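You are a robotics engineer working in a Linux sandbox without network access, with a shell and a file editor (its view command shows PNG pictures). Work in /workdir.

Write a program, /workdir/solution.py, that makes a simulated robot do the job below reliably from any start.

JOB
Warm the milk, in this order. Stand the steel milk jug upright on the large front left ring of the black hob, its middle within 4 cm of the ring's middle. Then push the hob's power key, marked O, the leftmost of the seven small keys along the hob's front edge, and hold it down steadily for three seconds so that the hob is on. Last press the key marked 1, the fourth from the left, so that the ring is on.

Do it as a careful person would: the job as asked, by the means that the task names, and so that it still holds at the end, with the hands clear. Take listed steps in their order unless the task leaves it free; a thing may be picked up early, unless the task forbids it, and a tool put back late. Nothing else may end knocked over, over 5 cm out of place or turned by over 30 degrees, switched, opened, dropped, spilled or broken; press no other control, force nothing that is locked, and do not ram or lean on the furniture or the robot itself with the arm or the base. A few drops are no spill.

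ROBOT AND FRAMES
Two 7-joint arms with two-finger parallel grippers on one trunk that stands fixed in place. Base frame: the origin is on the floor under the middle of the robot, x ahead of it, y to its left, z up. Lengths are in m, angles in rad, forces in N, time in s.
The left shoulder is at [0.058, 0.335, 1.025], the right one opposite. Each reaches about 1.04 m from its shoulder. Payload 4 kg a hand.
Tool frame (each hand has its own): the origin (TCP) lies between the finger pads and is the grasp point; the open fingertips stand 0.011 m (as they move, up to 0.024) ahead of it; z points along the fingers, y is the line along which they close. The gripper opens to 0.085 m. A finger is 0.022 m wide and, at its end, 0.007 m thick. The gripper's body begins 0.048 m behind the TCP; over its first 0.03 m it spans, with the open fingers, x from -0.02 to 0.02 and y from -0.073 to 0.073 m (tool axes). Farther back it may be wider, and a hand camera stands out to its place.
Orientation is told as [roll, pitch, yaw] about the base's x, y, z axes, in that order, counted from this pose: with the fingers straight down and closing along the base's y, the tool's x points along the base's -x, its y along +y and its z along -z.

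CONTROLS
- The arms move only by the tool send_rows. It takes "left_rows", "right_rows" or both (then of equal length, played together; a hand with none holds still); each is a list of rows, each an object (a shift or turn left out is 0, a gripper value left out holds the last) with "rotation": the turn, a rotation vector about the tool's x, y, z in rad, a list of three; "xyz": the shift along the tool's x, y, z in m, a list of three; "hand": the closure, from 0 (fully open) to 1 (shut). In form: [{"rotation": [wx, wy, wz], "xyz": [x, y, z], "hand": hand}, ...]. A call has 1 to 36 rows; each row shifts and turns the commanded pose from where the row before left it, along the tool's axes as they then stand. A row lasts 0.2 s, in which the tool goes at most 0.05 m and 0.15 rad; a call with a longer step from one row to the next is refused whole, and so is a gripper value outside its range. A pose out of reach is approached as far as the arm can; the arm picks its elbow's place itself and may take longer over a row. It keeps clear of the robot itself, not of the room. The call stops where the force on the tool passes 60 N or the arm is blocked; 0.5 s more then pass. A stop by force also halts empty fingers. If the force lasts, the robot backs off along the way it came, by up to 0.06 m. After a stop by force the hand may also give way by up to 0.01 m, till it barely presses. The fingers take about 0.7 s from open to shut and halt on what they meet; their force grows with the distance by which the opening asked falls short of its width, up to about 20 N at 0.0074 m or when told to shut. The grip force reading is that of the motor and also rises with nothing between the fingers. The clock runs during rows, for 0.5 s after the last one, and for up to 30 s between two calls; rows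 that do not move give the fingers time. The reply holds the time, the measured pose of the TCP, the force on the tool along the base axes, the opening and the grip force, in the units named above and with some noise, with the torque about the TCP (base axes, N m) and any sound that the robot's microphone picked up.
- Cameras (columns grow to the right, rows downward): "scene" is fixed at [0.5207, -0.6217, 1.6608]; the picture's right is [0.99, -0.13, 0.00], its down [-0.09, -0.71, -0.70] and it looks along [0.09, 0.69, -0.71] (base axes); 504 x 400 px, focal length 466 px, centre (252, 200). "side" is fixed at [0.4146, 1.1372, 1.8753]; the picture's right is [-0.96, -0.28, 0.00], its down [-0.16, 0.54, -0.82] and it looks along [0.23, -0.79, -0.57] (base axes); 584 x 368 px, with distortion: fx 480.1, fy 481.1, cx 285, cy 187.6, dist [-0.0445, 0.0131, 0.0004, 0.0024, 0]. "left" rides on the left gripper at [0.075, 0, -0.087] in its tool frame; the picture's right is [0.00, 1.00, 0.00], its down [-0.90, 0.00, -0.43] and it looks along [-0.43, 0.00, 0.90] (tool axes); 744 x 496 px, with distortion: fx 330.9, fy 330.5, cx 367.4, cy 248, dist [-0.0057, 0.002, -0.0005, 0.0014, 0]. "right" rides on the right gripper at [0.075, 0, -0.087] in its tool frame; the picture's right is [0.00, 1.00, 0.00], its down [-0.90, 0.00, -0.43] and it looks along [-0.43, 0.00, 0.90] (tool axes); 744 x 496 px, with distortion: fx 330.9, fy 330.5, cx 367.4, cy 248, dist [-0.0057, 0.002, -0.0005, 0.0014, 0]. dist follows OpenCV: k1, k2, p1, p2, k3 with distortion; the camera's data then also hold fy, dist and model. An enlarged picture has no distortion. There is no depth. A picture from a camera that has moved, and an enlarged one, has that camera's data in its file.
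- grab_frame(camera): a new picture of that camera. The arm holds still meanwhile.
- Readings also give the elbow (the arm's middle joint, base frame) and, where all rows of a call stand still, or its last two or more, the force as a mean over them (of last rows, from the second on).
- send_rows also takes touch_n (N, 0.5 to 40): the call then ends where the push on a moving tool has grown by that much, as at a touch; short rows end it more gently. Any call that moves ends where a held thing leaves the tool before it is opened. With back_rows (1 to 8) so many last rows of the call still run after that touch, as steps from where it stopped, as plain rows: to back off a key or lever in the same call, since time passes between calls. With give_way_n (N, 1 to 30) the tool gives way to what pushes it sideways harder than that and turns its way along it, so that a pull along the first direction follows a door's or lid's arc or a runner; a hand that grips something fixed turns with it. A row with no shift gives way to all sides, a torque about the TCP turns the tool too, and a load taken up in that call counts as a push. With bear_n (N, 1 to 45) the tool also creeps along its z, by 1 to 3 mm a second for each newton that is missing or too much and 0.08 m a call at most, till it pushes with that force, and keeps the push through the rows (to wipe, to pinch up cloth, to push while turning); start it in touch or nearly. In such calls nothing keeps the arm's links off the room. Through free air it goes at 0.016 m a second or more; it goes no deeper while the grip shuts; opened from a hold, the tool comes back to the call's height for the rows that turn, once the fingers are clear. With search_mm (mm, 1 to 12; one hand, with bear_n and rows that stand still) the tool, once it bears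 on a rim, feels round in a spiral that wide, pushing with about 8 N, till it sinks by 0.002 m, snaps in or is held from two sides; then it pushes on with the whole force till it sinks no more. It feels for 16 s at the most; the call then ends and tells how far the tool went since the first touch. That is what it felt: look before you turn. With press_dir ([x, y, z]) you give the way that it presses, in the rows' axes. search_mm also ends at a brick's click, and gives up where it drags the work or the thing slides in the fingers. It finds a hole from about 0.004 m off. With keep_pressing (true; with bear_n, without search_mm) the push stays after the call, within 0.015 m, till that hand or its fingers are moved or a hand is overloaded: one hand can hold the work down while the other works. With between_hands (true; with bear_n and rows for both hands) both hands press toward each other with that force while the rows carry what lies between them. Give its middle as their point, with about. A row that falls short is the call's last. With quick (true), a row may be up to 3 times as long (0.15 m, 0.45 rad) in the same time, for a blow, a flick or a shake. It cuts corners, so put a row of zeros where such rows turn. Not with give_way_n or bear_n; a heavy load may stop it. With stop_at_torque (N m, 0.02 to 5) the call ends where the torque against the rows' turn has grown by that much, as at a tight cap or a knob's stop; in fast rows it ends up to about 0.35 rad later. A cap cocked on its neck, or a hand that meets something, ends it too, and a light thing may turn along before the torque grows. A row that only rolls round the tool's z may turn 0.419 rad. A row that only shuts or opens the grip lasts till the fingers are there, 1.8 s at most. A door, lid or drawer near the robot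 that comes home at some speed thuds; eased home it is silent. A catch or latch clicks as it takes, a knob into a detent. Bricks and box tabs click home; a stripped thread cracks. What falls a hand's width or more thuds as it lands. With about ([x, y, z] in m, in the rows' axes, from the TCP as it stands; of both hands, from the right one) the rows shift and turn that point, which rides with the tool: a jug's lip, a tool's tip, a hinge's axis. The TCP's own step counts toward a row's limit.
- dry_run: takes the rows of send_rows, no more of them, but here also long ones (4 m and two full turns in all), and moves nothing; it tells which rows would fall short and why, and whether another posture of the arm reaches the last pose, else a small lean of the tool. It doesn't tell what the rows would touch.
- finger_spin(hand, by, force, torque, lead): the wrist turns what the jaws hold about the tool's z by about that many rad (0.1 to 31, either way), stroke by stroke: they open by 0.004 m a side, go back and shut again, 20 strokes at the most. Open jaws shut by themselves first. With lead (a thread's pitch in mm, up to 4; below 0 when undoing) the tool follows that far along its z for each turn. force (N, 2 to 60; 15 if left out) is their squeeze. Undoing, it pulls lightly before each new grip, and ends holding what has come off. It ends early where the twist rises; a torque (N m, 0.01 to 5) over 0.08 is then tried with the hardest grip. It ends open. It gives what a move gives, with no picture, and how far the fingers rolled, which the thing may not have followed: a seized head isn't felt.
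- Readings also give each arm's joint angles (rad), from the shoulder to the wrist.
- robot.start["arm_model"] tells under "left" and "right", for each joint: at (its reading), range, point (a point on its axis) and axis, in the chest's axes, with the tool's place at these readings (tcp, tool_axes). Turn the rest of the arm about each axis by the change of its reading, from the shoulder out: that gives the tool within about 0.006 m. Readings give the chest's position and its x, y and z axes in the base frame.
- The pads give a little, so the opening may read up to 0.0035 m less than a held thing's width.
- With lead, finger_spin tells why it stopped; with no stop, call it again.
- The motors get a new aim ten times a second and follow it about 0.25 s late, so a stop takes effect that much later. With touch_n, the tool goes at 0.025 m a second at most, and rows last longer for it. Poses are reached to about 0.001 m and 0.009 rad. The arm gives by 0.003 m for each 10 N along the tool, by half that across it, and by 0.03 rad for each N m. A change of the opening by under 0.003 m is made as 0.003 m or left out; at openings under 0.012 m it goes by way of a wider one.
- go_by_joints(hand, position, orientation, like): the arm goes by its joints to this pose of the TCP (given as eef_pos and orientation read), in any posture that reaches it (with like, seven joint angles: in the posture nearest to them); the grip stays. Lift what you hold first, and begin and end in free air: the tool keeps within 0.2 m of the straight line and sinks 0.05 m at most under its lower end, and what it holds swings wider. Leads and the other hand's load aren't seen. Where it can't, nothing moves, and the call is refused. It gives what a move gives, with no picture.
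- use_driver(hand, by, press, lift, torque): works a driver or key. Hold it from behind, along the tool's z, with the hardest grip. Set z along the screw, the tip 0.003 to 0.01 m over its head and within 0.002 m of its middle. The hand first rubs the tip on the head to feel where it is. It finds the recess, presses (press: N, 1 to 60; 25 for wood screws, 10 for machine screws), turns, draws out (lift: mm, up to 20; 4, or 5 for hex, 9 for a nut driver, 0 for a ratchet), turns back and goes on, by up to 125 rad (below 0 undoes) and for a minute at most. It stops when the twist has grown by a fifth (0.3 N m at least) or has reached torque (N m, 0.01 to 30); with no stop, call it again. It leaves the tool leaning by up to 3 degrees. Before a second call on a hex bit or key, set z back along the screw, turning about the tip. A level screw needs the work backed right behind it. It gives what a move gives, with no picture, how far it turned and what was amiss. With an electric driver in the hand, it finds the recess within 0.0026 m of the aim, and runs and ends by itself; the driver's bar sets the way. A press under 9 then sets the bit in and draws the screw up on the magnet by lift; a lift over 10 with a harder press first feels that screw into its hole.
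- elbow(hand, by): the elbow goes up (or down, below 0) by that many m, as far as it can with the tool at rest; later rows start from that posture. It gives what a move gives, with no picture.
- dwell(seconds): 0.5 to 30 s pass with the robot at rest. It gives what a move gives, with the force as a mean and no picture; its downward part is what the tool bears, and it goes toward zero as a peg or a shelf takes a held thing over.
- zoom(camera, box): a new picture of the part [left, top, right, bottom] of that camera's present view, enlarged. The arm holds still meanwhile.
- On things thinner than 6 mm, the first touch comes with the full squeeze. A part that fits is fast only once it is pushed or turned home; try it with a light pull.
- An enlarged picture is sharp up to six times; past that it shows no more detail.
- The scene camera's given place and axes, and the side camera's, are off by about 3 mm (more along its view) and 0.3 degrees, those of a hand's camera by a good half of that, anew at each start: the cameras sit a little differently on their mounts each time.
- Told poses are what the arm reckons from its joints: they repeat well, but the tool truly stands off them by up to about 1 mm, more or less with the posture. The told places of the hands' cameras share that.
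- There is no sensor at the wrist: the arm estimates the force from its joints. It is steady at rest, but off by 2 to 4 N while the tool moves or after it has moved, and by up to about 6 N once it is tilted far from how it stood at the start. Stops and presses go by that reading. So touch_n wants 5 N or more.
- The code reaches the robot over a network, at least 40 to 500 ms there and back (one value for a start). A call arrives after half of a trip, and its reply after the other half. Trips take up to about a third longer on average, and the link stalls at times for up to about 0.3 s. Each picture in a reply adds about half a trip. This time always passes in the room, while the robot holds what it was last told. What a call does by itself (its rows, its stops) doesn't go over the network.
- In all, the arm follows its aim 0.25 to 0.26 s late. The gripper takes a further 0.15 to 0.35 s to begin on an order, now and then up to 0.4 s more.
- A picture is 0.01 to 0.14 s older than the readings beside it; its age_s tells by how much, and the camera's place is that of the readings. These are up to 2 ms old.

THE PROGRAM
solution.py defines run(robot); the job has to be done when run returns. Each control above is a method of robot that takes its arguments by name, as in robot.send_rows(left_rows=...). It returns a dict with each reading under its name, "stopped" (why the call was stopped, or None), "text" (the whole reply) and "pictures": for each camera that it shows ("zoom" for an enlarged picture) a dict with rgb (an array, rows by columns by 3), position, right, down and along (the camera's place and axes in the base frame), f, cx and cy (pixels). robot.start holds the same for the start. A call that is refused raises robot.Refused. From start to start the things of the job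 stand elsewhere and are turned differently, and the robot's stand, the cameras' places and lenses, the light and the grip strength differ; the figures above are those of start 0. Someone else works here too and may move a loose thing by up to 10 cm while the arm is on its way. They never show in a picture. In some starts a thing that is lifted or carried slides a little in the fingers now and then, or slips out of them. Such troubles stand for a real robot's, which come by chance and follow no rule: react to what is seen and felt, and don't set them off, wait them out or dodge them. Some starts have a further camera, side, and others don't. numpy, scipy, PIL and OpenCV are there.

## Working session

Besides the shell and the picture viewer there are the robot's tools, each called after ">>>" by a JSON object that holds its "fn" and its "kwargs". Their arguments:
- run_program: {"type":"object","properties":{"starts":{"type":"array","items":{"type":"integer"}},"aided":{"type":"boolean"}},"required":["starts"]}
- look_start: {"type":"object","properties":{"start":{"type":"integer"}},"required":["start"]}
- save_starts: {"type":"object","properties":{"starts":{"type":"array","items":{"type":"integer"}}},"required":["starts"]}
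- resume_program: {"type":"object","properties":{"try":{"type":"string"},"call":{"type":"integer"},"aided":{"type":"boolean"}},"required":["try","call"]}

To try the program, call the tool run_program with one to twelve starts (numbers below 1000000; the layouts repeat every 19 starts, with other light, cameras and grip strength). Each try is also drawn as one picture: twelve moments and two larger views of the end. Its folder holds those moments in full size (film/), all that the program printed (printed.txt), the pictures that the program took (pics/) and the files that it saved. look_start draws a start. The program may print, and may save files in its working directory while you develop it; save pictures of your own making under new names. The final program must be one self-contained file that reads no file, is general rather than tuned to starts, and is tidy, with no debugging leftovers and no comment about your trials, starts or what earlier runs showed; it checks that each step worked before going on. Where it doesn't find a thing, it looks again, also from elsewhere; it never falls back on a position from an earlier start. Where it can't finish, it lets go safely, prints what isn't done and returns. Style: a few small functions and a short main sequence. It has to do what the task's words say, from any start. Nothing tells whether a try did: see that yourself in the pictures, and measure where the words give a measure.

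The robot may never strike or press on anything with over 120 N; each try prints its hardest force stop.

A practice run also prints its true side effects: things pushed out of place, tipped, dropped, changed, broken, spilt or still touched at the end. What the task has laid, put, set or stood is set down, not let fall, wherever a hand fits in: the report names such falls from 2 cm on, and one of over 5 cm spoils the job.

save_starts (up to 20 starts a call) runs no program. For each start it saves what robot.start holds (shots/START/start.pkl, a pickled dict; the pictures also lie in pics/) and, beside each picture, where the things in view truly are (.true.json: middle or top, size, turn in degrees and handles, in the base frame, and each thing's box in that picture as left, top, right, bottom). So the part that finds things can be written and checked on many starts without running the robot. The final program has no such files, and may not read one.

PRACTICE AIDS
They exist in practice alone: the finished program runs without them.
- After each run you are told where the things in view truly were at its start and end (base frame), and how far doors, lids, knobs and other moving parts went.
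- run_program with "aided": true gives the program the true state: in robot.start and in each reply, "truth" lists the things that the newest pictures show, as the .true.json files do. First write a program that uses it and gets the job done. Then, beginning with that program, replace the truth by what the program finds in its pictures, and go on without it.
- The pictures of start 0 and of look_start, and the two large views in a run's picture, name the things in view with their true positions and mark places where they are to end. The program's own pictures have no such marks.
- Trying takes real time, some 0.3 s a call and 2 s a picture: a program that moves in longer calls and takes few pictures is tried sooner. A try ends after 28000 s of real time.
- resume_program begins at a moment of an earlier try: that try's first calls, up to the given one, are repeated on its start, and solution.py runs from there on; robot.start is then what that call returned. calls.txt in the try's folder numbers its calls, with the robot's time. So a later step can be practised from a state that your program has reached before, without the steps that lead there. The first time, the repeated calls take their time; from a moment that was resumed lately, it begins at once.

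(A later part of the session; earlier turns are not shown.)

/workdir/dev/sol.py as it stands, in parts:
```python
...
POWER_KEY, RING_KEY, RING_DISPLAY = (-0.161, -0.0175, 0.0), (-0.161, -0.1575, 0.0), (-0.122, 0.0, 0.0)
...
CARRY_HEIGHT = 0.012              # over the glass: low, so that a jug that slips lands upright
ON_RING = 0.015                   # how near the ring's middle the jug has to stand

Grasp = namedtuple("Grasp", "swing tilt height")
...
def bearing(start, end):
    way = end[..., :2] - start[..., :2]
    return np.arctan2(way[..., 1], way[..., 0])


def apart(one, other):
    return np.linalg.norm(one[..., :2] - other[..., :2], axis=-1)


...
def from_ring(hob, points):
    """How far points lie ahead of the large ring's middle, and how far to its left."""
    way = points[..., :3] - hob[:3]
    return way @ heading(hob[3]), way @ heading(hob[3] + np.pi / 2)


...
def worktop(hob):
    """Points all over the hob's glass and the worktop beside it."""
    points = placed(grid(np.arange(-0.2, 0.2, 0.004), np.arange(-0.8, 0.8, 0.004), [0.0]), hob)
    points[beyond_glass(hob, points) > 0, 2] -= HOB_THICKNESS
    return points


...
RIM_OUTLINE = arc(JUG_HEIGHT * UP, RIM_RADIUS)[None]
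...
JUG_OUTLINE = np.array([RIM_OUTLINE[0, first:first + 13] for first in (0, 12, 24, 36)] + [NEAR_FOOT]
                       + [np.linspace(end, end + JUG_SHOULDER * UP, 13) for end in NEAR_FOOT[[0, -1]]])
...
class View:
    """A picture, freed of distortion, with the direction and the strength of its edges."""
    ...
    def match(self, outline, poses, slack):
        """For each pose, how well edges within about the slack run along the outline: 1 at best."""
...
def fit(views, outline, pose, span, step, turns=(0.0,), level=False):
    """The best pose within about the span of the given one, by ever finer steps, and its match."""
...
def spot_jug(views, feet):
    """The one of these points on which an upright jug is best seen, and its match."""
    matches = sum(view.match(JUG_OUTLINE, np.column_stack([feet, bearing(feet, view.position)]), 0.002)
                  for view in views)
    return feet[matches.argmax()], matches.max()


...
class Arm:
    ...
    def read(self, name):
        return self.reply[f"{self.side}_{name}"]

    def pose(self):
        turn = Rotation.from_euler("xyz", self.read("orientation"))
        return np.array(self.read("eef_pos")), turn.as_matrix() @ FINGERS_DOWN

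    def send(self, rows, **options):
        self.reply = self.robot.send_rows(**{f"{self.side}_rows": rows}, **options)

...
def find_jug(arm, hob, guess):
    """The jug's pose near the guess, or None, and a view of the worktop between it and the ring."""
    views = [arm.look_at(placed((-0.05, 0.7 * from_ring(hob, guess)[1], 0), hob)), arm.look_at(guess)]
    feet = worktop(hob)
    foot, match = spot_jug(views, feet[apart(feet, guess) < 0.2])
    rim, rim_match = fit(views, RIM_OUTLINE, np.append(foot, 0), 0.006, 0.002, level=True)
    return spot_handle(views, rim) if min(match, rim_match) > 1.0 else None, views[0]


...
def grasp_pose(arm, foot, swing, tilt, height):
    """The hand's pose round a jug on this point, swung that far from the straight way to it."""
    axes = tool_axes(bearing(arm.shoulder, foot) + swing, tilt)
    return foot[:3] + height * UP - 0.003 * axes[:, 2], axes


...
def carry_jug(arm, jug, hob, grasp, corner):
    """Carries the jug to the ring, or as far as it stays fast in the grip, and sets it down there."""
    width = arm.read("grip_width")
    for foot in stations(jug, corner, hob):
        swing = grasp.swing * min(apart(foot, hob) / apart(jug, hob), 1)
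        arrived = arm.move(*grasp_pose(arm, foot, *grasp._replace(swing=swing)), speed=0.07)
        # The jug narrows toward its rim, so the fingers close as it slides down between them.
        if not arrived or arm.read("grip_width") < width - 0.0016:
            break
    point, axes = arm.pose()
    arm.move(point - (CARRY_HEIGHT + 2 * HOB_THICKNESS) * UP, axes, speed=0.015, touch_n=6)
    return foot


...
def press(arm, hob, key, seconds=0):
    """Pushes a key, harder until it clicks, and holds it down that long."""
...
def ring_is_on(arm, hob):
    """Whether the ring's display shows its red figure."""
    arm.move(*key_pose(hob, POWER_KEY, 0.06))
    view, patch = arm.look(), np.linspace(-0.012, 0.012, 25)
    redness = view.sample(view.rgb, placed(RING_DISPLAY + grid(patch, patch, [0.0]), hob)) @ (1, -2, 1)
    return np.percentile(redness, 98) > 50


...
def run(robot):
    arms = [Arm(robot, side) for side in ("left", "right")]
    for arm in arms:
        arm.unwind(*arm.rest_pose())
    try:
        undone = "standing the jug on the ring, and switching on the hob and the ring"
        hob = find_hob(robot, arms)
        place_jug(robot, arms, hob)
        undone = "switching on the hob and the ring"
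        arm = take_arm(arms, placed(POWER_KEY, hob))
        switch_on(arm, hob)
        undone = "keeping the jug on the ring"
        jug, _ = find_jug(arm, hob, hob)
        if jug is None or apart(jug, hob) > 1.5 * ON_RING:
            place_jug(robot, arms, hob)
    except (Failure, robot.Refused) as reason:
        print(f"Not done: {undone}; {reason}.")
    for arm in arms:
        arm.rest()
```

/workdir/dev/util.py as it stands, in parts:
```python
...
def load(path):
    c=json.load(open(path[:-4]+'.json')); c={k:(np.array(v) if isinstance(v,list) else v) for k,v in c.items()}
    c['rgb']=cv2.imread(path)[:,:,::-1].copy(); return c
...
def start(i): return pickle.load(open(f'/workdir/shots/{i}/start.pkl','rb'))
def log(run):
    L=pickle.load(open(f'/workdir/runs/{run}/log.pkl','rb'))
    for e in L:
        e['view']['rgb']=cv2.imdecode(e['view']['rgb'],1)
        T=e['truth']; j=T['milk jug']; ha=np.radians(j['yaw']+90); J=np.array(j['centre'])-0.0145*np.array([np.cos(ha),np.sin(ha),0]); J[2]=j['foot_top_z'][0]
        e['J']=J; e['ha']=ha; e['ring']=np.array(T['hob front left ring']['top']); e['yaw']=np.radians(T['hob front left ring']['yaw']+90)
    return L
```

```bash
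cd /workdir; python - <<'EOF'
s=open('dev/sol.py').read()
def rep(a,b):
    global s
    assert s.count(a)==1,(a,s.count(a)); s=s.replace(a,b)
rep('''    width = arm.read("grip_width")
    for foot in''','''    width, off = arm.read("grip_width"), arm.pose()[0] - grasp_pose(arm, jug, *grasp)[0]
    grasp = grasp._replace(height=grasp.height + off[2])
    for foot in''')
open('dev/sol.py','w').write(s)
EOF
cd dev; cat > t16.py <<'EOF'
import sys,glob,re,ast,os
from sol import *
from util import load
for d in sorted(glob.glob('/workdir/runs/01[023]_*')):
    fs=sorted(glob.glob(d+'/pics/*.png')); fs=[f for f in fs if '/000_' not in f]
    sc=[i for i,f in enumerate(fs) if f.endswith('scene.png')]; n=4 if any(f.endswith('side.png') for f in fs) else 3
    L=open(d+'/log.txt').read().split('\n')
    hob=np.array(ast.literal_eval(re.findall(r'\[[^\]]*\]',[l for l in L if l.startswith('fit 7')][1])[0]))
    views=[View(load(f)) for f in fs[sc[1]:sc[1]+n]]; feet=worktop(hob)
    M=np.array([v.match(JUG_OUTLINE,np.column_stack([feet,bearing(feet,v.position)]),0.002) for v in views])
    m=M.sum(0); b=m.argmax(); far=apart(feet,feet[b])>0.06; b2=np.where(far,m,-9).argmax()
    m3=M[[0,-2,-1]].sum(0)
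    print(d[-11:],n,M[:,b].round(2),round(m[b],2),round(m[b2],2),np.round(from_ring(hob,feet[b2]),2),'| no side',round(m3[~far].max(),2),round(m3[far].max(),2))
EOF
python t16.py
```

```text
010_start39 4 [0.63 0.61 0.45 0.  ] 1.69 1.1 [-0.14  0.22] | no side 1.3 0.82
010_start40 4 [0.77 0.7  0.6  0.  ] 2.07 1.15 [0.19 0.25] | no side 1.36 0.85
010_start41 4 [0.3  0.77 0.72 0.  ] 1.8 1.07 [0.18 0.26] | no side 1.14 0.79
010_start42 4 [0.55 0.78 0.59 0.  ] 1.92 1.0 [0.18 0.28] | no side 1.14 0.65
010_start47 4 [0.73 0.72 0.   0.84] 2.28 1.09 [0.19 0.27] | no side 1.57 0.71
010_start49 4 [0.45 0.76 0.   0.51] 1.71 1.03 [0.19 0.25] | no side 1.02 0.73
012_start43 4 [0.68 0.75 0.73 0.  ] 2.16 1.1 [0.18 0.26] | no side 1.41 0.73
012_start44 4 [0.74 0.72 0.65 0.  ] 2.11 1.12 [0.19 0.26] | no side 1.39 0.7
012_start45 4 [0.67 0.62 0.67 0.  ] 1.96 1.03 [-0.14  0.25] | no side 1.45 0.77
012_start46 4 [0.76 0.73 0.73 0.  ] 2.22 1.11 [-0.14  0.24] | no side 1.49 0.69
012_start48 4 [0.66 0.6  0.8  0.  ] 2.06 1.06 [0.18 0.26] | no side 1.46 0.68
012_start58 4 [0.74 0.75 0.59 0.  ] 2.09 1.03 [0.2  0.25] | no side 1.33 0.75
012_start66 4 [0.74 0.57 0.   0.74] 2.05 1.27 [0.18 0.27] | no side 1.5 0.85
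012_start68 4 [0.51 0.66 0.   0.77] 1.93 1.01 [0.19 0.28] | no side 1.27 0.76
013_start50 4 [0.67 0.74 0.76 0.  ] 2.17 0.91 [-0.14  0.23] | no side 1.43 0.76
013_start51 4 [0.7  0.67 0.29 0.  ] 1.66 0.81 [0.1 0.1] | no side 1.31 0.62
013_start52 4 [0.73 0.72 0.61 0.  ] 2.06 0.99 [0.19 0.25] | no side 1.35 0.71
013_start53 4 [0.62 0.69 0.78 0.  ] 2.09 1.2 [-0.14  0.25] | no side 1.4 0.79
013_start54 4 [0.54 0.6  0.75 0.  ] 1.89 1.09 [0.19 0.26] | no side 1.34 0.75
013_start55 4 [0.67 0.76 0.74 0.  ] 2.17 1.35 [-0.14  0.25] | no side 1.41 0.8
013_start56 4 [0.51 0.63 0.66 0.  ] 1.81 0.99 [0.18 0.26] | no side 1.17 0.74
013_start57 4 [0.7  0.6  0.58 0.  ] 1.87 1.03 [0.18 0.27] | no side 1.43 0.67
```

```bash
cd /workdir/dev; ls ../shots/*/pics/*side.png | wc -l; cat > t17.py <<'EOF'
import sys,glob,re,ast,os
from sol import *
from util import load
for d in sorted(glob.glob('/workdir/runs/01[23]_*')):
    fs=sorted(glob.glob(d+'/pics/*.png')); fs=[f for f in fs if '/000_' not in f]
    sc=[i for i,f in enumerate(fs) if f.endswith('scene.png')]; n=4
    L=open(d+'/log.txt').read().split('\n')
    hob=np.array(ast.literal_eval(re.findall(r'\[[^\]]*\]',[l for l in L if l.startswith('fit 7')][1])[0]))
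    out=[]
    for pair in (fs[sc[1]+n:sc[1]+n+2],fs[-5:-3],fs[-2:]):
        views=[View(load(f)) for f in pair]; feet=worktop(hob)
        m=sum(v.match(JUG_OUTLINE,np.column_stack([feet,bearing(feet,v.position)]),0.002) for v in views)
        b=m.argmax(); far=apart(feet,feet[b])>0.06; b2=np.where(far,m,-9).argmax()
        r=fit(views,RIM_OUTLINE,np.append(feet[b2],0),0.006,0.002,level=True)[1]
        out+=[round(m[b],2),round(m[b2],2),f'r{r:.2f}',np.round(from_ring(hob,feet[b2]),2),'|']
    print(d[-11:],*out)
EOF
python t17.py
```

```text
19
012_start43 1.5 0.64 r0.42 [0.18 0.26] | 1.5 0.93 r0.59 [-0.06 -0.02] | 1.26 0.82 r1.09 [-0.06 -0.02] |
012_start44 1.44 0.67 r0.42 [0.18 0.26] | 1.33 0.92 r0.87 [0.18 0.28] | 1.59 0.73 r0.91 [-0.06 -0.02] |
012_start45 1.61 0.54 r0.57 [-0.17  0.3 ] | 1.44 0.89 r0.86 [-0.02  0.07] | 1.59 0.79 r0.79 [-0.14  0.22] |
012_start46 1.55 0.74 r0.95 [-0.16  0.29] | 1.51 0.84 r0.80 [0.19 0.28] | 1.52 0.8 r0.85 [-0.14  0.22] |
012_start48 1.66 0.54 r0.55 [-0.16  0.3 ] | 1.5 0.9 r0.83 [0.19 0.28] | 1.5 0.78 r0.83 [-0.15  0.21] |
012_start58 1.55 0.78 r0.89 [-0.16  0.29] | 1.5 0.85 r0.74 [0.19 0.26] | 1.48 0.74 r0.86 [-0.15  0.22] |
012_start66 1.51 0.77 r0.64 [0.19 0.28] | 1.52 1.1 r1.04 [-0.14  0.22] | 1.65 1.08 r1.04 [-0.14  0.22] |
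012_start68 1.5 0.79 r0.71 [0.19 0.25] | 1.56 1.11 r1.07 [-0.14  0.22] | 1.54 1.1 r1.04 [-0.14  0.22] |
013_start50 1.3 0.72 r0.49 [0.19 0.28] | 1.63 0.91 r0.87 [0.19 0.28] | 1.31 0.75 r0.81 [-0.14  0.21] |
013_start51 1.54 0.62 r0.76 [-0.16  0.3 ] | 1.47 0.92 r0.72 [-0.06 -0.03] | 1.37 0.81 r1.15 [-0.06 -0.02] |
013_start52 1.63 0.74 r0.59 [0.19 0.28] | 1.44 0.93 r0.84 [0.19 0.28] | 1.44 0.81 r0.79 [-0.14  0.21] |
013_start53 1.46 0.78 r0.59 [0.19 0.29] | 1.52 0.92 r0.87 [0.18 0.28] | 1.41 0.7 r0.76 [-0.14  0.21] |
013_start54 1.54 0.68 r0.96 [-0.16  0.26] | 1.46 0.88 r0.62 [-0.07 -0.02] | 1.46 0.77 r1.12 [-0.06 -0.02] |
013_start55 1.64 0.61 r0.30 [0.18 0.26] | 1.45 0.93 r0.88 [0.18 0.28] | 1.52 0.68 r0.91 [-0.06 -0.01] |
013_start56 1.47 0.62 r0.86 [-0.16  0.26] | 1.41 0.89 r0.84 [0.19 0.28] | 1.59 0.75 r0.74 [-0.14  0.21] |
013_start57 1.56 0.6 r0.28 [0.18 0.29] | 1.45 0.92 r0.89 [0.18 0.28] | 1.54 0.73 r0.96 [-0.06 -0.01] |
```

```bash
cd /workdir; python - <<'EOF'
s=open('dev/sol.py').read()
def rep(a,b):
    global s
    assert s.count(a)==1,(a,s.count(a)); s=s.replace(a,b)
rep('''    feet = worktop(hob)
    foot, match = spot_jug(views, feet[apart(feet, guess) < 0.2])
''','''    foot, match = spot_jug(views, worktop(hob))
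''')
rep('''if min(match, rim_match) > 1.0 else None''','''if match + rim_match > 2.3 else None''')
rep('''"""The jug's pose near the guess, or None, and a view of the worktop between it and the ring."""''','''"""Looks closely round the guess: the jug's pose, or None, and a view of the way to the ring."""''')
rep('''ON_RING = 0.015                   # how near the ring's middle the jug has to stand
''','''ON_RING, OFF_RING = 0.014, 0.02   # from the ring's middle: a jug well placed, and one to place anew
''')
rep('''apart(jug, hob) > 1.5 * ON_RING''','''apart(jug, hob) > OFF_RING''')
open('dev/sol.py','w').write(s)
EOF
cat dev/sol.py > solution.py; cat >> solution.py <<'EOF'

def run(robot):
    arm=Arm.__new__(Arm); arm.robot,arm.side,arm.reply,arm.camera_shift=robot,'right',robot.start,np.zeros(3)
    hob=np.array([0.84,-0.119,0.886,0.0])
    arm.send([{"hand":1}])
    press(arm,hob,POWER_KEY,3); robot.dwell(seconds=25); press(arm,hob,RING_KEY); print('lit after 25 s pause:',ring_is_on(arm,hob))
EOF
```

```text
(no output)
```

>>> {"fn": "resume_program", "kwargs": {"try": "010_start39", "call": 38}}

```text
start 39: the program ran to its end; ended at 133 s after 13 calls; force stops 0; side effects: none; picture: runs/015_start39/film.png
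truly, at the start (base frame, m): milk jug middle [0.825, 0.139, 0.924], turned -166.0 degrees; hob front left ring top [0.84, -0.119, 0.886], turned -90.0 degrees; hob power key middle [0.679, -0.136, 0.886], slid to -0.0 (shut 0.0, open 0.002); hob one zone key middle [0.679, -0.276, 0.886], slid to -0.0 (shut 0.0, open 0.002); hob plus key middle [0.679, -0.216, 0.886], slid to -0.0 (shut 0.0, open 0.002); hob minus key middle [0.679, -0.176, 0.886], slid to -0.0 (shut 0.0, open 0.002); hob two zone key middle [0.679, -0.316, 0.886], slid to -0.0 (shut 0.0, open 0.002); hob three zone key middle [0.679, -0.356, 0.886], slid to -0.0 (shut 0.0, open 0.002); espresso machine steam wand middle [0.895, 0.55, 1.186], slid to 0.075 (shut 0.0, open 0.075); hob four zone key middle [0.679, -0.396, 0.886], slid to -0.0 (shut 0.0, open 0.002)
truly, at the end (base frame, m): milk jug middle [0.851, -0.124, 0.93], turned -136.0 degrees; hob power key middle [0.679, -0.136, 0.886], slid to -0.0 (shut 0.0, open 0.002); hob one zone key middle [0.679, -0.276, 0.886], slid to -0.0 (shut 0.0, open 0.002); hob minus key middle [0.679, -0.176, 0.886], slid to -0.0 (shut 0.0, open 0.002); hob plus key middle [0.679, -0.216, 0.886], slid to -0.0 (shut 0.0, open 0.002); hob two zone key middle [0.679, -0.316, 0.886], slid to -0.0 (shut 0.0, open 0.002); oven mode dial middle [0.572, -0.096, 0.776], turned to -0.0 degrees (shut 0.0, open 270.0); hob three zone key middle [0.679, -0.356, 0.886], slid to -0.0 (shut 0.0, open 0.002); dishwasher tablet middle [0.7, 0.094, 0.891], turned -177.0 degrees; dishwasher tablet middle [0.7, 0.14, 0.891], turned 179.0 degrees; tablet dish middle [0.7, 0.14, 0.887], turned 180.0 degrees; dishwasher tablet middle [0.7, 0.186, 0.891], turned 175.0 degrees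; espresso machine steam wand middle [0.895, 0.55, 1.186], slid to 0.075 (shut 0.0, open 0.075); dishwasher program dial middle [0.598, 0.347, 0.761], turned to 0.0 degrees (shut 0.0, open 240.0)
truly, parts that move: hob power key slides from 0 (shut) to 2 (open) mm: -0 at the start, -0 to 1.4 on the way, -0 at the end; hob one zone key slides from 0 (shut) to 2 (open) mm: -0 at the start, -0 to 1.3 on the way, -0 at the end; hob plus key slides from 0 (shut) to 2 (open) mm: -0 at the start, -0 to -0 on the way, -0 at the end; hob minus key slides from 0 (shut) to 2 (open) mm: -0 at the start, -0 to -0 on the way, -0 at the end; hob two zone key slides from 0 (shut) to 2 (open) mm: -0 at the start, -0 to -0 on the way, -0 at the end; hob three zone key slides from 0 (shut) to 2 (open) mm: -0 at the start, -0 to -0 on the way, -0 at the end; espresso machine steam wand slides from 0 (shut) to 75 (open) mm: 75 at the start, 75 to 75 on the way, 75 at the end; hob four zone key slides from 0 (shut) to 2 (open) mm: -0 at the start, -0 to -0 on the way, -0 at the end
lit after 25 s pause: True
```

```bash
cd /workdir; tail -8 solution.py; echo ...; sed -n '/^# The arms/,$p' dev/sol.py; cp dev/sol.py dev/keep/sol_v2.py
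cat > dev/noside.py <<'EOF'
_run=run
def run(robot):
    robot.start["pictures"].pop("side",None); _run(robot)
EOF
cat dev/sol.py dev/wrap.py dev/noside.py > solution.py; python -c "import solution"; ls runs | tail -3
```

```text
    for arm in arms:
        arm.rest()

def run(robot):
    arm=Arm.__new__(Arm); arm.robot,arm.side,arm.reply,arm.camera_shift=robot,'right',robot.start,np.zeros(3)
    hob=np.array([0.84,-0.119,0.886,0.0])
    arm.send([{"hand":1}])
    press(arm,hob,POWER_KEY,3); robot.dwell(seconds=25); press(arm,hob,RING_KEY); print('lit after 25 s pause:',ring_is_on(arm,hob))
...
# The arms

class Arm:
    def __init__(self, robot, side):
        self.robot, self.side, self.reply = robot, side, robot.start
        self.shoulder = np.add(robot.start["chest position"], robot.start["arm_model"][side]["point"][1])
        self.outward = float(np.sign(self.shoulder[1]))
        point, axes = self.pose()
        view = View(robot.start["pictures"][side])
        fingers, match = fit([view], FINGERS_OUTLINE @ axes.T, np.append(point, 0), 0.008, 0.001)
        # The fingers' place is known, so where they seem to be tells how the camera sits on its mount.
        self.camera_shift = (point - fingers[:3]) @ axes if match > 0.7 else np.zeros(3)

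    def read(self, name):
        return self.reply[f"{self.side}_{name}"]

    def pose(self):
        turn = Rotation.from_euler("xyz", self.read("orientation"))
        return np.array(self.read("eef_pos")), turn.as_matrix() @ FINGERS_DOWN

    def send(self, rows, **options):
        self.reply = self.robot.send_rows(**{f"{self.side}_rows": rows}, **options)

    def move(self, point, axes, speed=0.15, **options):
        """Goes straight to a pose, starting and stopping gently, and tells whether it got there."""
        start, now = self.pose()
        turn = Rotation.from_matrix(now.T @ axes).as_rotvec()
        count = int(1.2 * max(np.linalg.norm(point - start) / (0.2 * speed), np.linalg.norm(turn) / 0.08)) + 2
        pace = np.minimum(np.minimum(np.arange(count), np.arange(count)[::-1]) + 1, 3)
        rows = []
        for share in pace / pace.sum():
            rows.append({"xyz": (share * (point - start) @ now).tolist(), "rotation": (share * turn).tolist()})
            now = now @ Rotation.from_rotvec(share * turn).as_matrix()
        for first in range(0, count, 36):
            self.send(rows[first:first + 36], **options)
            if self.reply["stopped"]:
                return False
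        return np.linalg.norm(self.pose()[0] - point) < 0.005

    def unwind(self, point, axes):
        """If its joints are wound up, takes the arm by them to this high pose, with the elbow up."""
        if np.abs(self.read("joint angles")[2::2]).max() > 1.5:
            posture = [-self.outward * bearing(self.shoulder, point), 0.3, 0, 1.6, 0, 0.8, 0]
            orientation = Rotation.from_matrix(axes @ FINGERS_DOWN).as_euler("xyz")
            with contextlib.suppress(self.robot.Refused):
                self.reply = self.robot.go_by_joints(hand=self.side, position=point.tolist(),
                                                     orientation=orientation.tolist(), like=posture)

    def hover(self, point, axes):
        if np.linalg.norm(self.pose()[0] - point) > 0.01:
            self.move(point, axes)
        self.unwind(point, axes)

    def rest_pose(self, turn=SURVEY_TURNS[0]):
        azimuth = self.outward * turn
        return self.shoulder + FOLDED_REACH * heading(azimuth) + 0.14 * UP, tool_axes(azimuth, np.pi / 4)

    def rest(self, turn=SURVEY_TURNS[0]):
        self.hover(*self.rest_pose(turn))

    def look(self):
        picture = self.robot.grab_frame(camera=self.side)["pictures"][self.side]
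        return View(picture, self.pose()[1] @ self.camera_shift)

    def look_at(self, target):
        """A view of the target from above, along the straight way to it, which keeps the wrist in line."""
        azimuth = bearing(self.shoulder, target)
        point = target[:3] + 0.235 * UP - min(0.19, apart(self.shoulder, target) - FOLDED_REACH) * heading(azimuth)
        self.hover(point, tool_axes(azimuth, np.pi / 4))
        return self.look()


def take_arm(arms, *places):
    """The arm that best reaches all the places; the other one is drawn back."""
    near, far = sorted(arms, key=lambda arm: max(apart(arm.shoulder, place) for place in places))
    far.rest()
    return near


# Finding

def survey(robot, arms, turn):
    """A view from each camera, with the arms drawn back."""
    for arm in arms:
        arm.rest(turn)
    fixed = [name for name in ("scene", "side") if name in robot.start["pictures"]]
    return [View(robot.grab_frame(camera=name)["pictures"][name]) for name in fixed] + [arm.look() for arm in arms]


def find_hob(robot, arms):
    """Spots the hob from afar, then measures it with the camera of the hand that will press its keys."""
    for turn in SURVEY_TURNS:
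        hob, match = spot_hob(survey(robot, arms, turn))
        if match > 0.6:
            arm = take_arm(arms, placed(POWER_KEY, hob))
            hob, match = fit_hob([arm.look_at(placed((-0.04, -0.12, 0), hob))], hob)
            if match > 0.6:
                return hob
    raise Failure("the hob was not found")


def find_jug(arm, hob, guess):
    """Looks closely round the guess: the jug's pose, or None, and a view of the way to the ring."""
    views = [arm.look_at(placed((-0.05, 0.7 * from_ring(hob, guess)[1], 0), hob)), arm.look_at(guess)]
    foot, match = spot_jug(views, worktop(hob))
    rim, rim_match = fit(views, RIM_OUTLINE, np.append(foot, 0), 0.006, 0.002, level=True)
    return spot_handle(views, rim) if match + rim_match > 2.3 else None, views[0]


# Planning

def grasp_pose(arm, foot, swing, tilt, height):
    """The hand's pose round a jug on this point, swung that far from the straight way to it."""
    axes = tool_axes(bearing(arm.shoulder, foot) + swing, tilt)
    return foot[:3] + height * UP - 0.003 * axes[:, 2], axes


def room_for_hand(jug, point, axes):
    """The least gap between the open hand, on its way in, and the jug's handle or near rim."""
    near_rim = jug[:3] + (JUG_HEIGHT - 0.002) * UP - (RIM_RADIUS - 0.003) * np.cross(UP, axes[:, 1])
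    x, y, z = ((np.vstack([placed(HANDLE, jug), near_rim]) - point) @ axes).T[..., None]
    half_width, inner, outer, front = HAND_BOXES.T
    gaps = np.maximum([abs(x) - half_width, np.maximum(inner - abs(y), abs(y) - outer), z - front], 0)
    return np.linalg.norm(gaps, axis=0).min() - WIRE_RADIUS


def plan_grasp(arm, jug, hob):
    """The lowest, straightest grasp of the jug's body that clears the handle and reaches the ring."""
    merits = {}
    for grasp in itertools.starmap(Grasp, itertools.product(
            np.radians(np.arange(-60, 61, 4)), np.radians(np.arange(35, 76, 5)), (0.06, 0.064, 0.068, 0.072))):
        poses = [grasp_pose(arm, jug, *grasp), grasp_pose(arm, hob, *grasp._replace(swing=0.0))]
        stretch = max(np.linalg.norm(point - WRIST_TO_TCP * axes[:, 2] - arm.shoulder) for point, axes in poses)
        room = room_for_hand(jug, *poses[0])
        from_the_front = np.cos(bearing(arm.shoulder, jug) + grasp.swing - hob[3]) > 0.15
        if from_the_front and stretch < WRIST_REACH and room > 0.003:
            merits[grasp] = (min(room, 0.01) - 0.004 * grasp.swing ** 2 - 0.008 * abs(grasp.tilt - 0.95)
                             - 0.3 * grasp.height - 0.05 * max(stretch - 0.69, 0))
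    if not merits:
        raise Failure("no grasp of the jug is within reach")
    return max(merits, key=merits.get)


def plan_corner(view, jug, hob):
    """Where the way from the jug to the ring should bend to keep clear of things on the worktop."""
    edges = cv2.GaussianBlur(view.edges, (0, 0), 1.5)
    hull = np.vstack([arc(0 * UP, JUG_RADIUS + 0.008), arc(JUG_HEIGHT * UP, JUG_RADIUS), *HANDLE_OUTLINE * (1.1, 2, 1)])
    cv2.fillConvexPoly(edges, np.int32(cv2.convexHull(view.pixels(placed(hull, jug)))), 0)
    points = worktop(hob)
    clutter = cKDTree(points[(view.sample(edges, points)[:, 2] > 0.2) & (beyond_glass(hob, points) > 0.015)])

    def cost(start, end):
        crowding = np.maximum(0.075 - clutter.query(np.linspace(start[:3], end[:3], 30))[0], 0)
        return apart(start, end) * (1 + 10000 * np.mean(crowding ** 2))

    corners = placed(grid(np.arange(-0.1, 0.1, 0.01), np.linspace(0, 1, 15) * from_ring(hob, jug)[1], [0.0]), hob)
    return min(corners, key=lambda corner: cost(jug, corner) + cost(corner, hob))


def stations(jug, corner, hob):
    """Short steps for the jug's foot; shorter at the glass's edge, where a slipped jug would trip."""
    foot, *ends = [np.append(place[:2], hob[2] + CARRY_HEIGHT) for place in (jug, corner, hob)]
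    yield foot
    for end in ends:
        while apart(foot, end) > 0.002:
            gap = beyond_glass(hob, foot) - JUG_RADIUS
            step = min(gap + 0.018, 0.06) if gap > -0.008 else 0.06
            foot = foot + (end - foot) * min(step / apart(foot, end), 1)
            yield foot


# Doing

def take_jug(arm, jug, grasp):
    """Closes in on the jug, checking its place at each stage, and tells whether it is held."""
    for back, higher, speed in ((0.09, 0.02, 0.15), (0.045, 0.0, 0.06), (0.0, 0.0, 0.04)):
        point, axes = grasp_pose(arm, jug, *grasp)
        arrived = arm.move(point - back * axes[:, 2] + higher * UP, axes, speed)
        jug, match = fit([arm.look()], RIM_OUTLINE, jug, 0.006, 0.002)
        if not arrived or match < 0.6:
            return False
    arm.send([{"hand": 1}])
    return 0.066 < arm.read("grip_width") < 0.08


def carry_jug(arm, jug, hob, grasp, corner):
    """Carries the jug to the ring, or as far as it stays fast in the grip, and sets it down there."""
    width, off = arm.read("grip_width"), arm.pose()[0] - grasp_pose(arm, jug, *grasp)[0]
    grasp = grasp._replace(height=grasp.height + off[2])
    for foot in stations(jug, corner, hob):
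        swing = grasp.swing * min(apart(foot, hob) / apart(jug, hob), 1)
        arrived = arm.move(*grasp_pose(arm, foot, *grasp._replace(swing=swing)), speed=0.07)
        # The jug narrows toward its rim, so the fingers close as it slides down between them.
        if not arrived or arm.read("grip_width") < width - 0.0016:
            break
    point, axes = arm.pose()
    arm.move(point - (CARRY_HEIGHT + 2 * HOB_THICKNESS) * UP, axes, speed=0.015, touch_n=6)
    return foot


def let_go(arm):
    arm.send([{"hand": 0}])
    point, axes = arm.pose()
    arm.move(point - 0.11 * axes[:, 2], axes, speed=0.07)


def place_jug(robot, arms, hob):
    """Takes, carries and sets down the jug until it is seen standing on the ring."""
    for turn in SURVEY_TURNS:
        guess, _ = spot_jug(survey(robot, arms, turn), worktop(hob))
        arm = take_arm(arms, guess + SPARE_REACH * heading(hob[3]), hob)
        for _ in range(8):
            jug, view = find_jug(arm, hob, guess)
            if jug is None:
                break
            if apart(jug, hob) < ON_RING:
                return
            grasp, corner = plan_grasp(arm, jug, hob), plan_corner(view, jug, hob)
            guess = carry_jug(arm, jug, hob, grasp, corner) if take_jug(arm, jug, grasp) else jug
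            let_go(arm)
    raise Failure("the jug was not found, or would not stay in the grip")


def key_pose(hob, key, height):
    """The hand's pose with its shut fingertips that high over a key."""
    axes = tool_axes(hob[3], np.radians(28))
    return placed(key, hob) + height * UP - axes @ SHUT_FINGERTIP, axes


def press(arm, hob, key, seconds=0):
    """Pushes a key, harder until it clicks, and holds it down that long."""
    point, axes = key_pose(hob, key, 0.006)
    if not (arm.move(*key_pose(hob, key, 0.03)) and arm.move(point, axes, speed=0.05)):
        raise Failure("the keys are out of reach")
    for force in (14, 24, 34, 44):
        arm.send([{}] * 4, bear_n=force, press_dir=(-UP @ axes).tolist(), keep_pressing=True)
        clicked = "click" in arm.reply["text"]
        if clicked:
            break
    if clicked and seconds:
        arm.robot.dwell(seconds=seconds)
    arm.move(*key_pose(hob, key, 0.04))
    if not clicked:
        raise Failure("a key does not click")


def ring_is_on(arm, hob):
    """Whether the ring's display shows its red figure."""
    arm.move(*key_pose(hob, POWER_KEY, 0.06))
    view, patch = arm.look(), np.linspace(-0.012, 0.012, 25)
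    redness = view.sample(view.rgb, placed(RING_DISPLAY + grid(patch, patch, [0.0]), hob)) @ (1, -2, 1)
    return np.percentile(redness, 98) > 50


def switch_on(arm, hob):
    """Holds the power key for three seconds and presses key 1, until the ring is seen to be on."""
    arm.send([{"hand": 1}])
    for _ in range(3):
        press(arm, hob, POWER_KEY, seconds=3)
        press(arm, hob, RING_KEY)
        if ring_is_on(arm, hob):
            arm.send([{"hand": 0}])
            return
    raise Failure("the ring's display stays dark")


def run(robot):
    arms = [Arm(robot, side) for side in ("left", "right")]
    for arm in arms:
        arm.unwind(*arm.rest_pose())
    try:
        undone = "standing the jug on the ring, and switching on the hob and the ring"
        hob = find_hob(robot, arms)
        place_jug(robot, arms, hob)
        undone = "switching on the hob and the ring"
        arm = take_arm(arms, placed(POWER_KEY, hob))
        switch_on(arm, hob)
        undone = "keeping the jug on the ring"
        jug, _ = find_jug(arm, hob, hob)
        if jug is None or apart(jug, hob) > OFF_RING:
            place_jug(robot, arms, hob)
    except (Failure, robot.Refused) as reason:
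        print(f"Not done: {undone}; {reason}.")
    for arm in arms:
        arm.rest()
014_start54
014_start57
015_start39
```

>>> {"fn": "run_program", "kwargs": {"starts": [59,60,61,87]}}

```text
start 59: the program ran to its end; ended at 121 s after 58 calls; force stops 0; side effects: none; picture: runs/016_start59/film.png
truly, at the start (base frame, m): milk jug middle [0.779, 0.334, 0.924], turned 89.0 degrees; hob front left ring top [0.84, -0.119, 0.886], turned -90.0 degrees; hob power key middle [0.679, -0.136, 0.886], slid to -0.0 (shut 0.0, open 0.002); hob one zone key middle [0.679, -0.276, 0.886], slid to -0.0 (shut 0.0, open 0.002)
truly, at the end (base frame, m): milk jug middle [0.828, -0.115, 0.93], turned 58.0 degrees; hob front left ring top [0.84, -0.119, 0.886], turned -90.0 degrees; hob power key middle [0.679, -0.136, 0.886], slid to -0.0 (shut 0.0, open 0.002); hob one zone key middle [0.679, -0.276, 0.886], slid to -0.0 (shut 0.0, open 0.002); hob four zone key middle [0.679, -0.396, 0.886], slid to -0.0 (shut 0.0, open 0.002); hob three zone key middle [0.679, -0.356, 0.886], slid to -0.0 (shut 0.0, open 0.002); hob two zone key middle [0.679, -0.316, 0.886], slid to -0.0 (shut 0.0, open 0.002); hob plus key middle [0.679, -0.216, 0.886], slid to -0.0 (shut 0.0, open 0.002); hob minus key middle [0.679, -0.176, 0.886], slid to -0.0 (shut 0.0, open 0.002); dishwasher tablet middle [0.7, 0.186, 0.891], turned 175.0 degrees; oven temperature dial middle [0.571, -0.436, 0.776], turned to -0.0 degrees (shut 0.0, open 260.0); espresso machine steam wand middle [0.895, 0.55, 1.186], slid to 0.075 (shut 0.0, open 0.075); dishwasher tablet middle [0.7, 0.14, 0.891], turned 179.0 degrees; dishwasher program dial middle [0.598, 0.347, 0.761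], turned to 0.0 degrees (shut 0.0, open 240.0); tablet dish middle [0.7, 0.14, 0.887], turned 180.0 degrees; espresso machine steam knob middle [0.899, 0.62, 1.095], turned to 0.0 degrees (shut 0.0, open 90.0)
truly, parts that move: hob power key slides from 0 (shut) to 2 (open) mm: -0 at the start, -0 to 1.4 on the way, -0 at the end; hob one zone key slides from 0 (shut) to 2 (open) mm: -0 at the start, -0 to 1.5 on the way, -0 at the end; espresso machine steam wand slides from 0 (shut) to 75 (open) mm: 75 at the start, 75 to 75 on the way, 75 at the end; dishwasher program dial turns from 0 (shut) to 240 (open) degrees: 0 at the start, 0 to 0 on the way, 0 at the end; dishwasher power button slides from 0 (shut) to 2 (open) mm: -0 at the start, -0 to -0 on the way, -0 at the end; espresso machine steam knob turns from 0 (shut) to 90 (open) degrees: 0 at the start, 0 to 0 on the way, 0 at the end; hob four zone key slides from 0 (shut) to 2 (open) mm: -0 at the start, -0 to -0 on the way, -0 at the end; hob three zone key slides from 0 (shut) to 2 (open) mm: -0 at the start, -0 to -0 on the way, -0 at the end

start 60: the program ran to its end; ended at 126 s after 71 calls; force stops 0; side effects: none; picture: runs/016_start60/film.png
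truly, at the start (base frame, m): milk jug middle [0.814, 0.358, 0.924], turned 20.0 degrees; hob front left ring top [0.84, -0.019, 0.886], turned -90.0 degrees; hob power key middle [0.679, -0.036, 0.886], slid to -0.0 (shut 0.0, open 0.002); hob one zone key middle [0.679, -0.176, 0.886], slid to -0.0 (shut 0.0, open 0.002); hob plus key middle [0.679, -0.116, 0.886], slid to -0.0 (shut 0.0, open 0.002); hob minus key middle [0.679, -0.076, 0.886], slid to -0.0 (shut 0.0, open 0.002); hob two zone key middle [0.679, -0.216, 0.886], slid to -0.0 (shut 0.0, open 0.002); hob three zone key middle [0.679, -0.256, 0.886], slid to -0.0 (shut 0.0, open 0.002)
truly, at the end (base frame, m): milk jug middle [0.851, -0.008, 0.93], turned -54.0 degrees; hob front left ring top [0.84, -0.019, 0.886], turned -90.0 degrees; hob power key middle [0.679, -0.036, 0.886], slid to -0.0 (shut 0.0, open 0.002); hob one zone key middle [0.679, -0.176, 0.886], slid to -0.0 (shut 0.0, open 0.002); hob four zone key middle [0.679, -0.296, 0.886], slid to -0.0 (shut 0.0, open 0.002); dishwasher tablet middle [0.7, 0.286, 0.891], turned 175.0 degrees; hob three zone key middle [0.679, -0.256, 0.886], slid to -0.0 (shut 0.0, open 0.002); dishwasher tablet middle [0.7, 0.24, 0.891], turned 179.0 degrees; tablet dish middle [0.7, 0.24, 0.887], turned 180.0 degrees; hob two zone key middle [0.679, -0.216, 0.886], slid to -0.0 (shut 0.0, open 0.002); dishwasher tablet middle [0.7, 0.194, 0.891], turned -177.0 degrees; oven temperature dial middle [0.572, -0.336, 0.776], turned to -0.0 degrees (shut 0.0, open 260.0); dishwasher program dial middle [0.598, 0.447, 0.761], turned to 0.0 degrees (shut 0.0, open 240.0); hob plus key middle [0.679, -0.116, 0.886], slid to -0.0 (shut 0.0, open 0.002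); espresso machine steam wand middle [0.895, 0.65, 1.186], slid to 0.075 (shut 0.0, open 0.075); hob minus key middle [0.679, -0.076, 0.886], slid to -0.0 (shut 0.0, open 0.002)
truly, parts that move: hob power key slides from 0 (shut) to 2 (open) mm: -0 at the start, -0 to 1.4 on the way, -0 at the end; hob one zone key slides from 0 (shut) to 2 (open) mm: -0 at the start, -0 to 1.3 on the way, -0 at the end; hob plus key slides from 0 (shut) to 2 (open) mm: -0 at the start, -0 to -0 on the way, -0 at the end; hob minus key slides from 0 (shut) to 2 (open) mm: -0 at the start, -0 to -0 on the way, -0 at the end; hob two zone key slides from 0 (shut) to 2 (open) mm: -0 at the start, -0 to -0 on the way, -0 at the end; hob three zone key slides from 0 (shut) to 2 (open) mm: -0 at the start, -0 to -0 on the way, -0 at the end; dishwasher program dial turns from 0 (shut) to 240 (open) degrees: 0 at the start, 0 to 0 on the way, 0 at the end; dishwasher power button slides from 0 (shut) to 2 (open) mm: -0 at the start, -0 to -0 on the way, -0 at the end

start 61: the program ran to its end; ended at 114 s after 58 calls; force stops 0; side effects: none; picture: runs/016_start61/film.png
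truly, at the start (base frame, m): milk jug middle [0.842, 0.375, 0.924], turned 115.0 degrees; hob front left ring top [0.89, -0.068, 0.886], turned -90.0 degrees; hob power key middle [0.729, -0.086, 0.886], slid to -0.0 (shut 0.0, open 0.002); hob one zone key middle [0.729, -0.226, 0.886], slid to -0.0 (shut 0.0, open 0.002); hob plus key middle [0.729, -0.166, 0.886], slid to -0.0 (shut 0.0, open 0.002); hob two zone key middle [0.729, -0.266, 0.886], slid to -0.0 (shut 0.0, open 0.002); hob minus key middle [0.729, -0.126, 0.886], slid to -0.0 (shut 0.0, open 0.002); hob three zone key middle [0.729, -0.306, 0.886], slid to -0.0 (shut 0.0, open 0.002); hob four zone key middle [0.729, -0.346, 0.886], slid to -0.0 (shut 0.0, open 0.002)
truly, at the end (base frame, m): milk jug middle [0.873, -0.065, 0.93], turned 86.0 degrees; hob front left ring top [0.89, -0.068, 0.886], turned -90.0 degrees; hob power key middle [0.729, -0.086, 0.886], slid to -0.0 (shut 0.0, open 0.002); hob one zone key middle [0.729, -0.226, 0.886], slid to -0.0 (shut 0.0, open 0.002); hob four zone key middle [0.729, -0.346, 0.886], slid to -0.0 (shut 0.0, open 0.002); hob three zone key middle [0.729, -0.306, 0.886], slid to -0.0 (shut 0.0, open 0.002); hob two zone key middle [0.729, -0.266, 0.886], slid to -0.0 (shut 0.0, open 0.002); dishwasher tablet middle [0.75, 0.236, 0.891], turned 175.0 degrees; oven temperature dial middle [0.622, -0.386, 0.776], turned to -0.0 degrees (shut 0.0, open 260.0); dishwasher tablet middle [0.75, 0.19, 0.891], turned 179.0 degrees; tablet dish middle [0.75, 0.19, 0.887], turned -180.0 degrees; hob plus key middle [0.729, -0.166, 0.886], slid to -0.0 (shut 0.0, open 0.002); dishwasher program dial middle [0.648, 0.397, 0.761], turned to 0.0 degrees (shut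 0.0, open 240.0); dishwasher tablet middle [0.75, 0.144, 0.891], turned -177.0 degrees; hob minus key middle [0.729, -0.126, 0.886], slid to -0.0 (shut 0.0, open 0.002)
truly, parts that move: hob power key slides from 0 (shut) to 2 (open) mm: -0 at the start, -0 to 1.4 on the way, -0 at the end; hob one zone key slides from 0 (shut) to 2 (open) mm: -0 at the start, -0 to 1.4 on the way, -0 at the end; hob plus key slides from 0 (shut) to 2 (open) mm: -0 at the start, -0 to -0 on the way, -0 at the end; hob two zone key slides from 0 (shut) to 2 (open) mm: -0 at the start, -0 to -0 on the way, -0 at the end; hob minus key slides from 0 (shut) to 2 (open) mm: -0 at the start, -0 to -0 on the way, -0 at the end; hob three zone key slides from 0 (shut) to 2 (open) mm: -0 at the start, -0 to -0 on the way, -0 at the end; hob four zone key slides from 0 (shut) to 2 (open) mm: -0 at the start, -0 to -0 on the way, -0 at the end; dishwasher program dial turns from 0 (shut) to 240 (open) degrees: 0 at the start, 0 to 0 on the way, 0 at the end

start 87: the program ran to its end; ended at 121 s after 57 calls; force stops 0; side effects: none; picture: runs/016_start87/film.png
truly, at the start (base frame, m): milk jug middle [0.848, -0.3, 0.924], turned 140.0 degrees; hob front left ring top [0.616, -0.642, 0.886], turned -135.0 degrees; hob power key middle [0.49, -0.541, 0.886], slid to -0.0 (shut 0.0, open 0.002); hob one zone key middle [0.391, -0.64, 0.886], slid to -0.0 (shut 0.0, open 0.002); hob minus key middle [0.462, -0.569, 0.886], slid to -0.0 (shut 0.0, open 0.002); hob plus key middle [0.433, -0.598, 0.886], slid to -0.0 (shut 0.0, open 0.002)
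truly, at the end (base frame, m): milk jug middle [0.604, -0.643, 0.93], turned 80.0 degrees; hob front left ring top [0.616, -0.642, 0.886], turned -135.0 degrees; hob power key middle [0.49, -0.541, 0.886], slid to -0.0 (shut 0.0, open 0.002); hob one zone key middle [0.391, -0.64, 0.886], slid to -0.0 (shut 0.0, open 0.002); dishwasher tablet middle [0.668, -0.393, 0.891], turned 138.0 degrees; dishwasher tablet middle [0.7, -0.361, 0.891], turned 134.0 degrees; tablet dish middle [0.7, -0.361, 0.887], turned 135.0 degrees; hob minus key middle [0.462, -0.569, 0.886], slid to -0.0 (shut 0.0, open 0.002); dishwasher tablet middle [0.733, -0.328, 0.891], turned 130.0 degrees; hob plus key middle [0.433, -0.598, 0.886], slid to -0.0 (shut 0.0, open 0.002); oven mode dial middle [0.442, -0.437, 0.776], turned to -0.0 degrees (shut 0.0, open 270.0); hob two zone key middle [0.363, -0.668, 0.886], slid to -0.0 (shut 0.0, open 0.002)
truly, parts that move: hob power key slides from 0 (shut) to 2 (open) mm: -0 at the start, -0 to 1.4 on the way, -0 at the end; hob one zone key slides from 0 (shut) to 2 (open) mm: -0 at the start, -0 to 1.4 on the way, -0 at the end; hob minus key slides from 0 (shut) to 2 (open) mm: -0 at the start, -0 to -0 on the way, -0 at the end; hob plus key slides from 0 (shut) to 2 (open) mm: -0 at the start, -0 to -0 on the way, -0 at the end; oven mode dial turns from 0 (shut) to 270 (open) degrees: -0 at the start, -0 to -0 on the way, -0 at the end; dishwasher start button slides from 0 (shut) to 2 (open) mm: -0 at the start, -0 to -0 on the way, -0 at the end; hob two zone key slides from 0 (shut) to 2 (open) mm: -0 at the start, -0 to -0 on the way, -0 at the end; hob three zone key slides from 0 (shut) to 2 (open) mm: -0 at the start, -0 to -0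 on the way, -0 at the end
```

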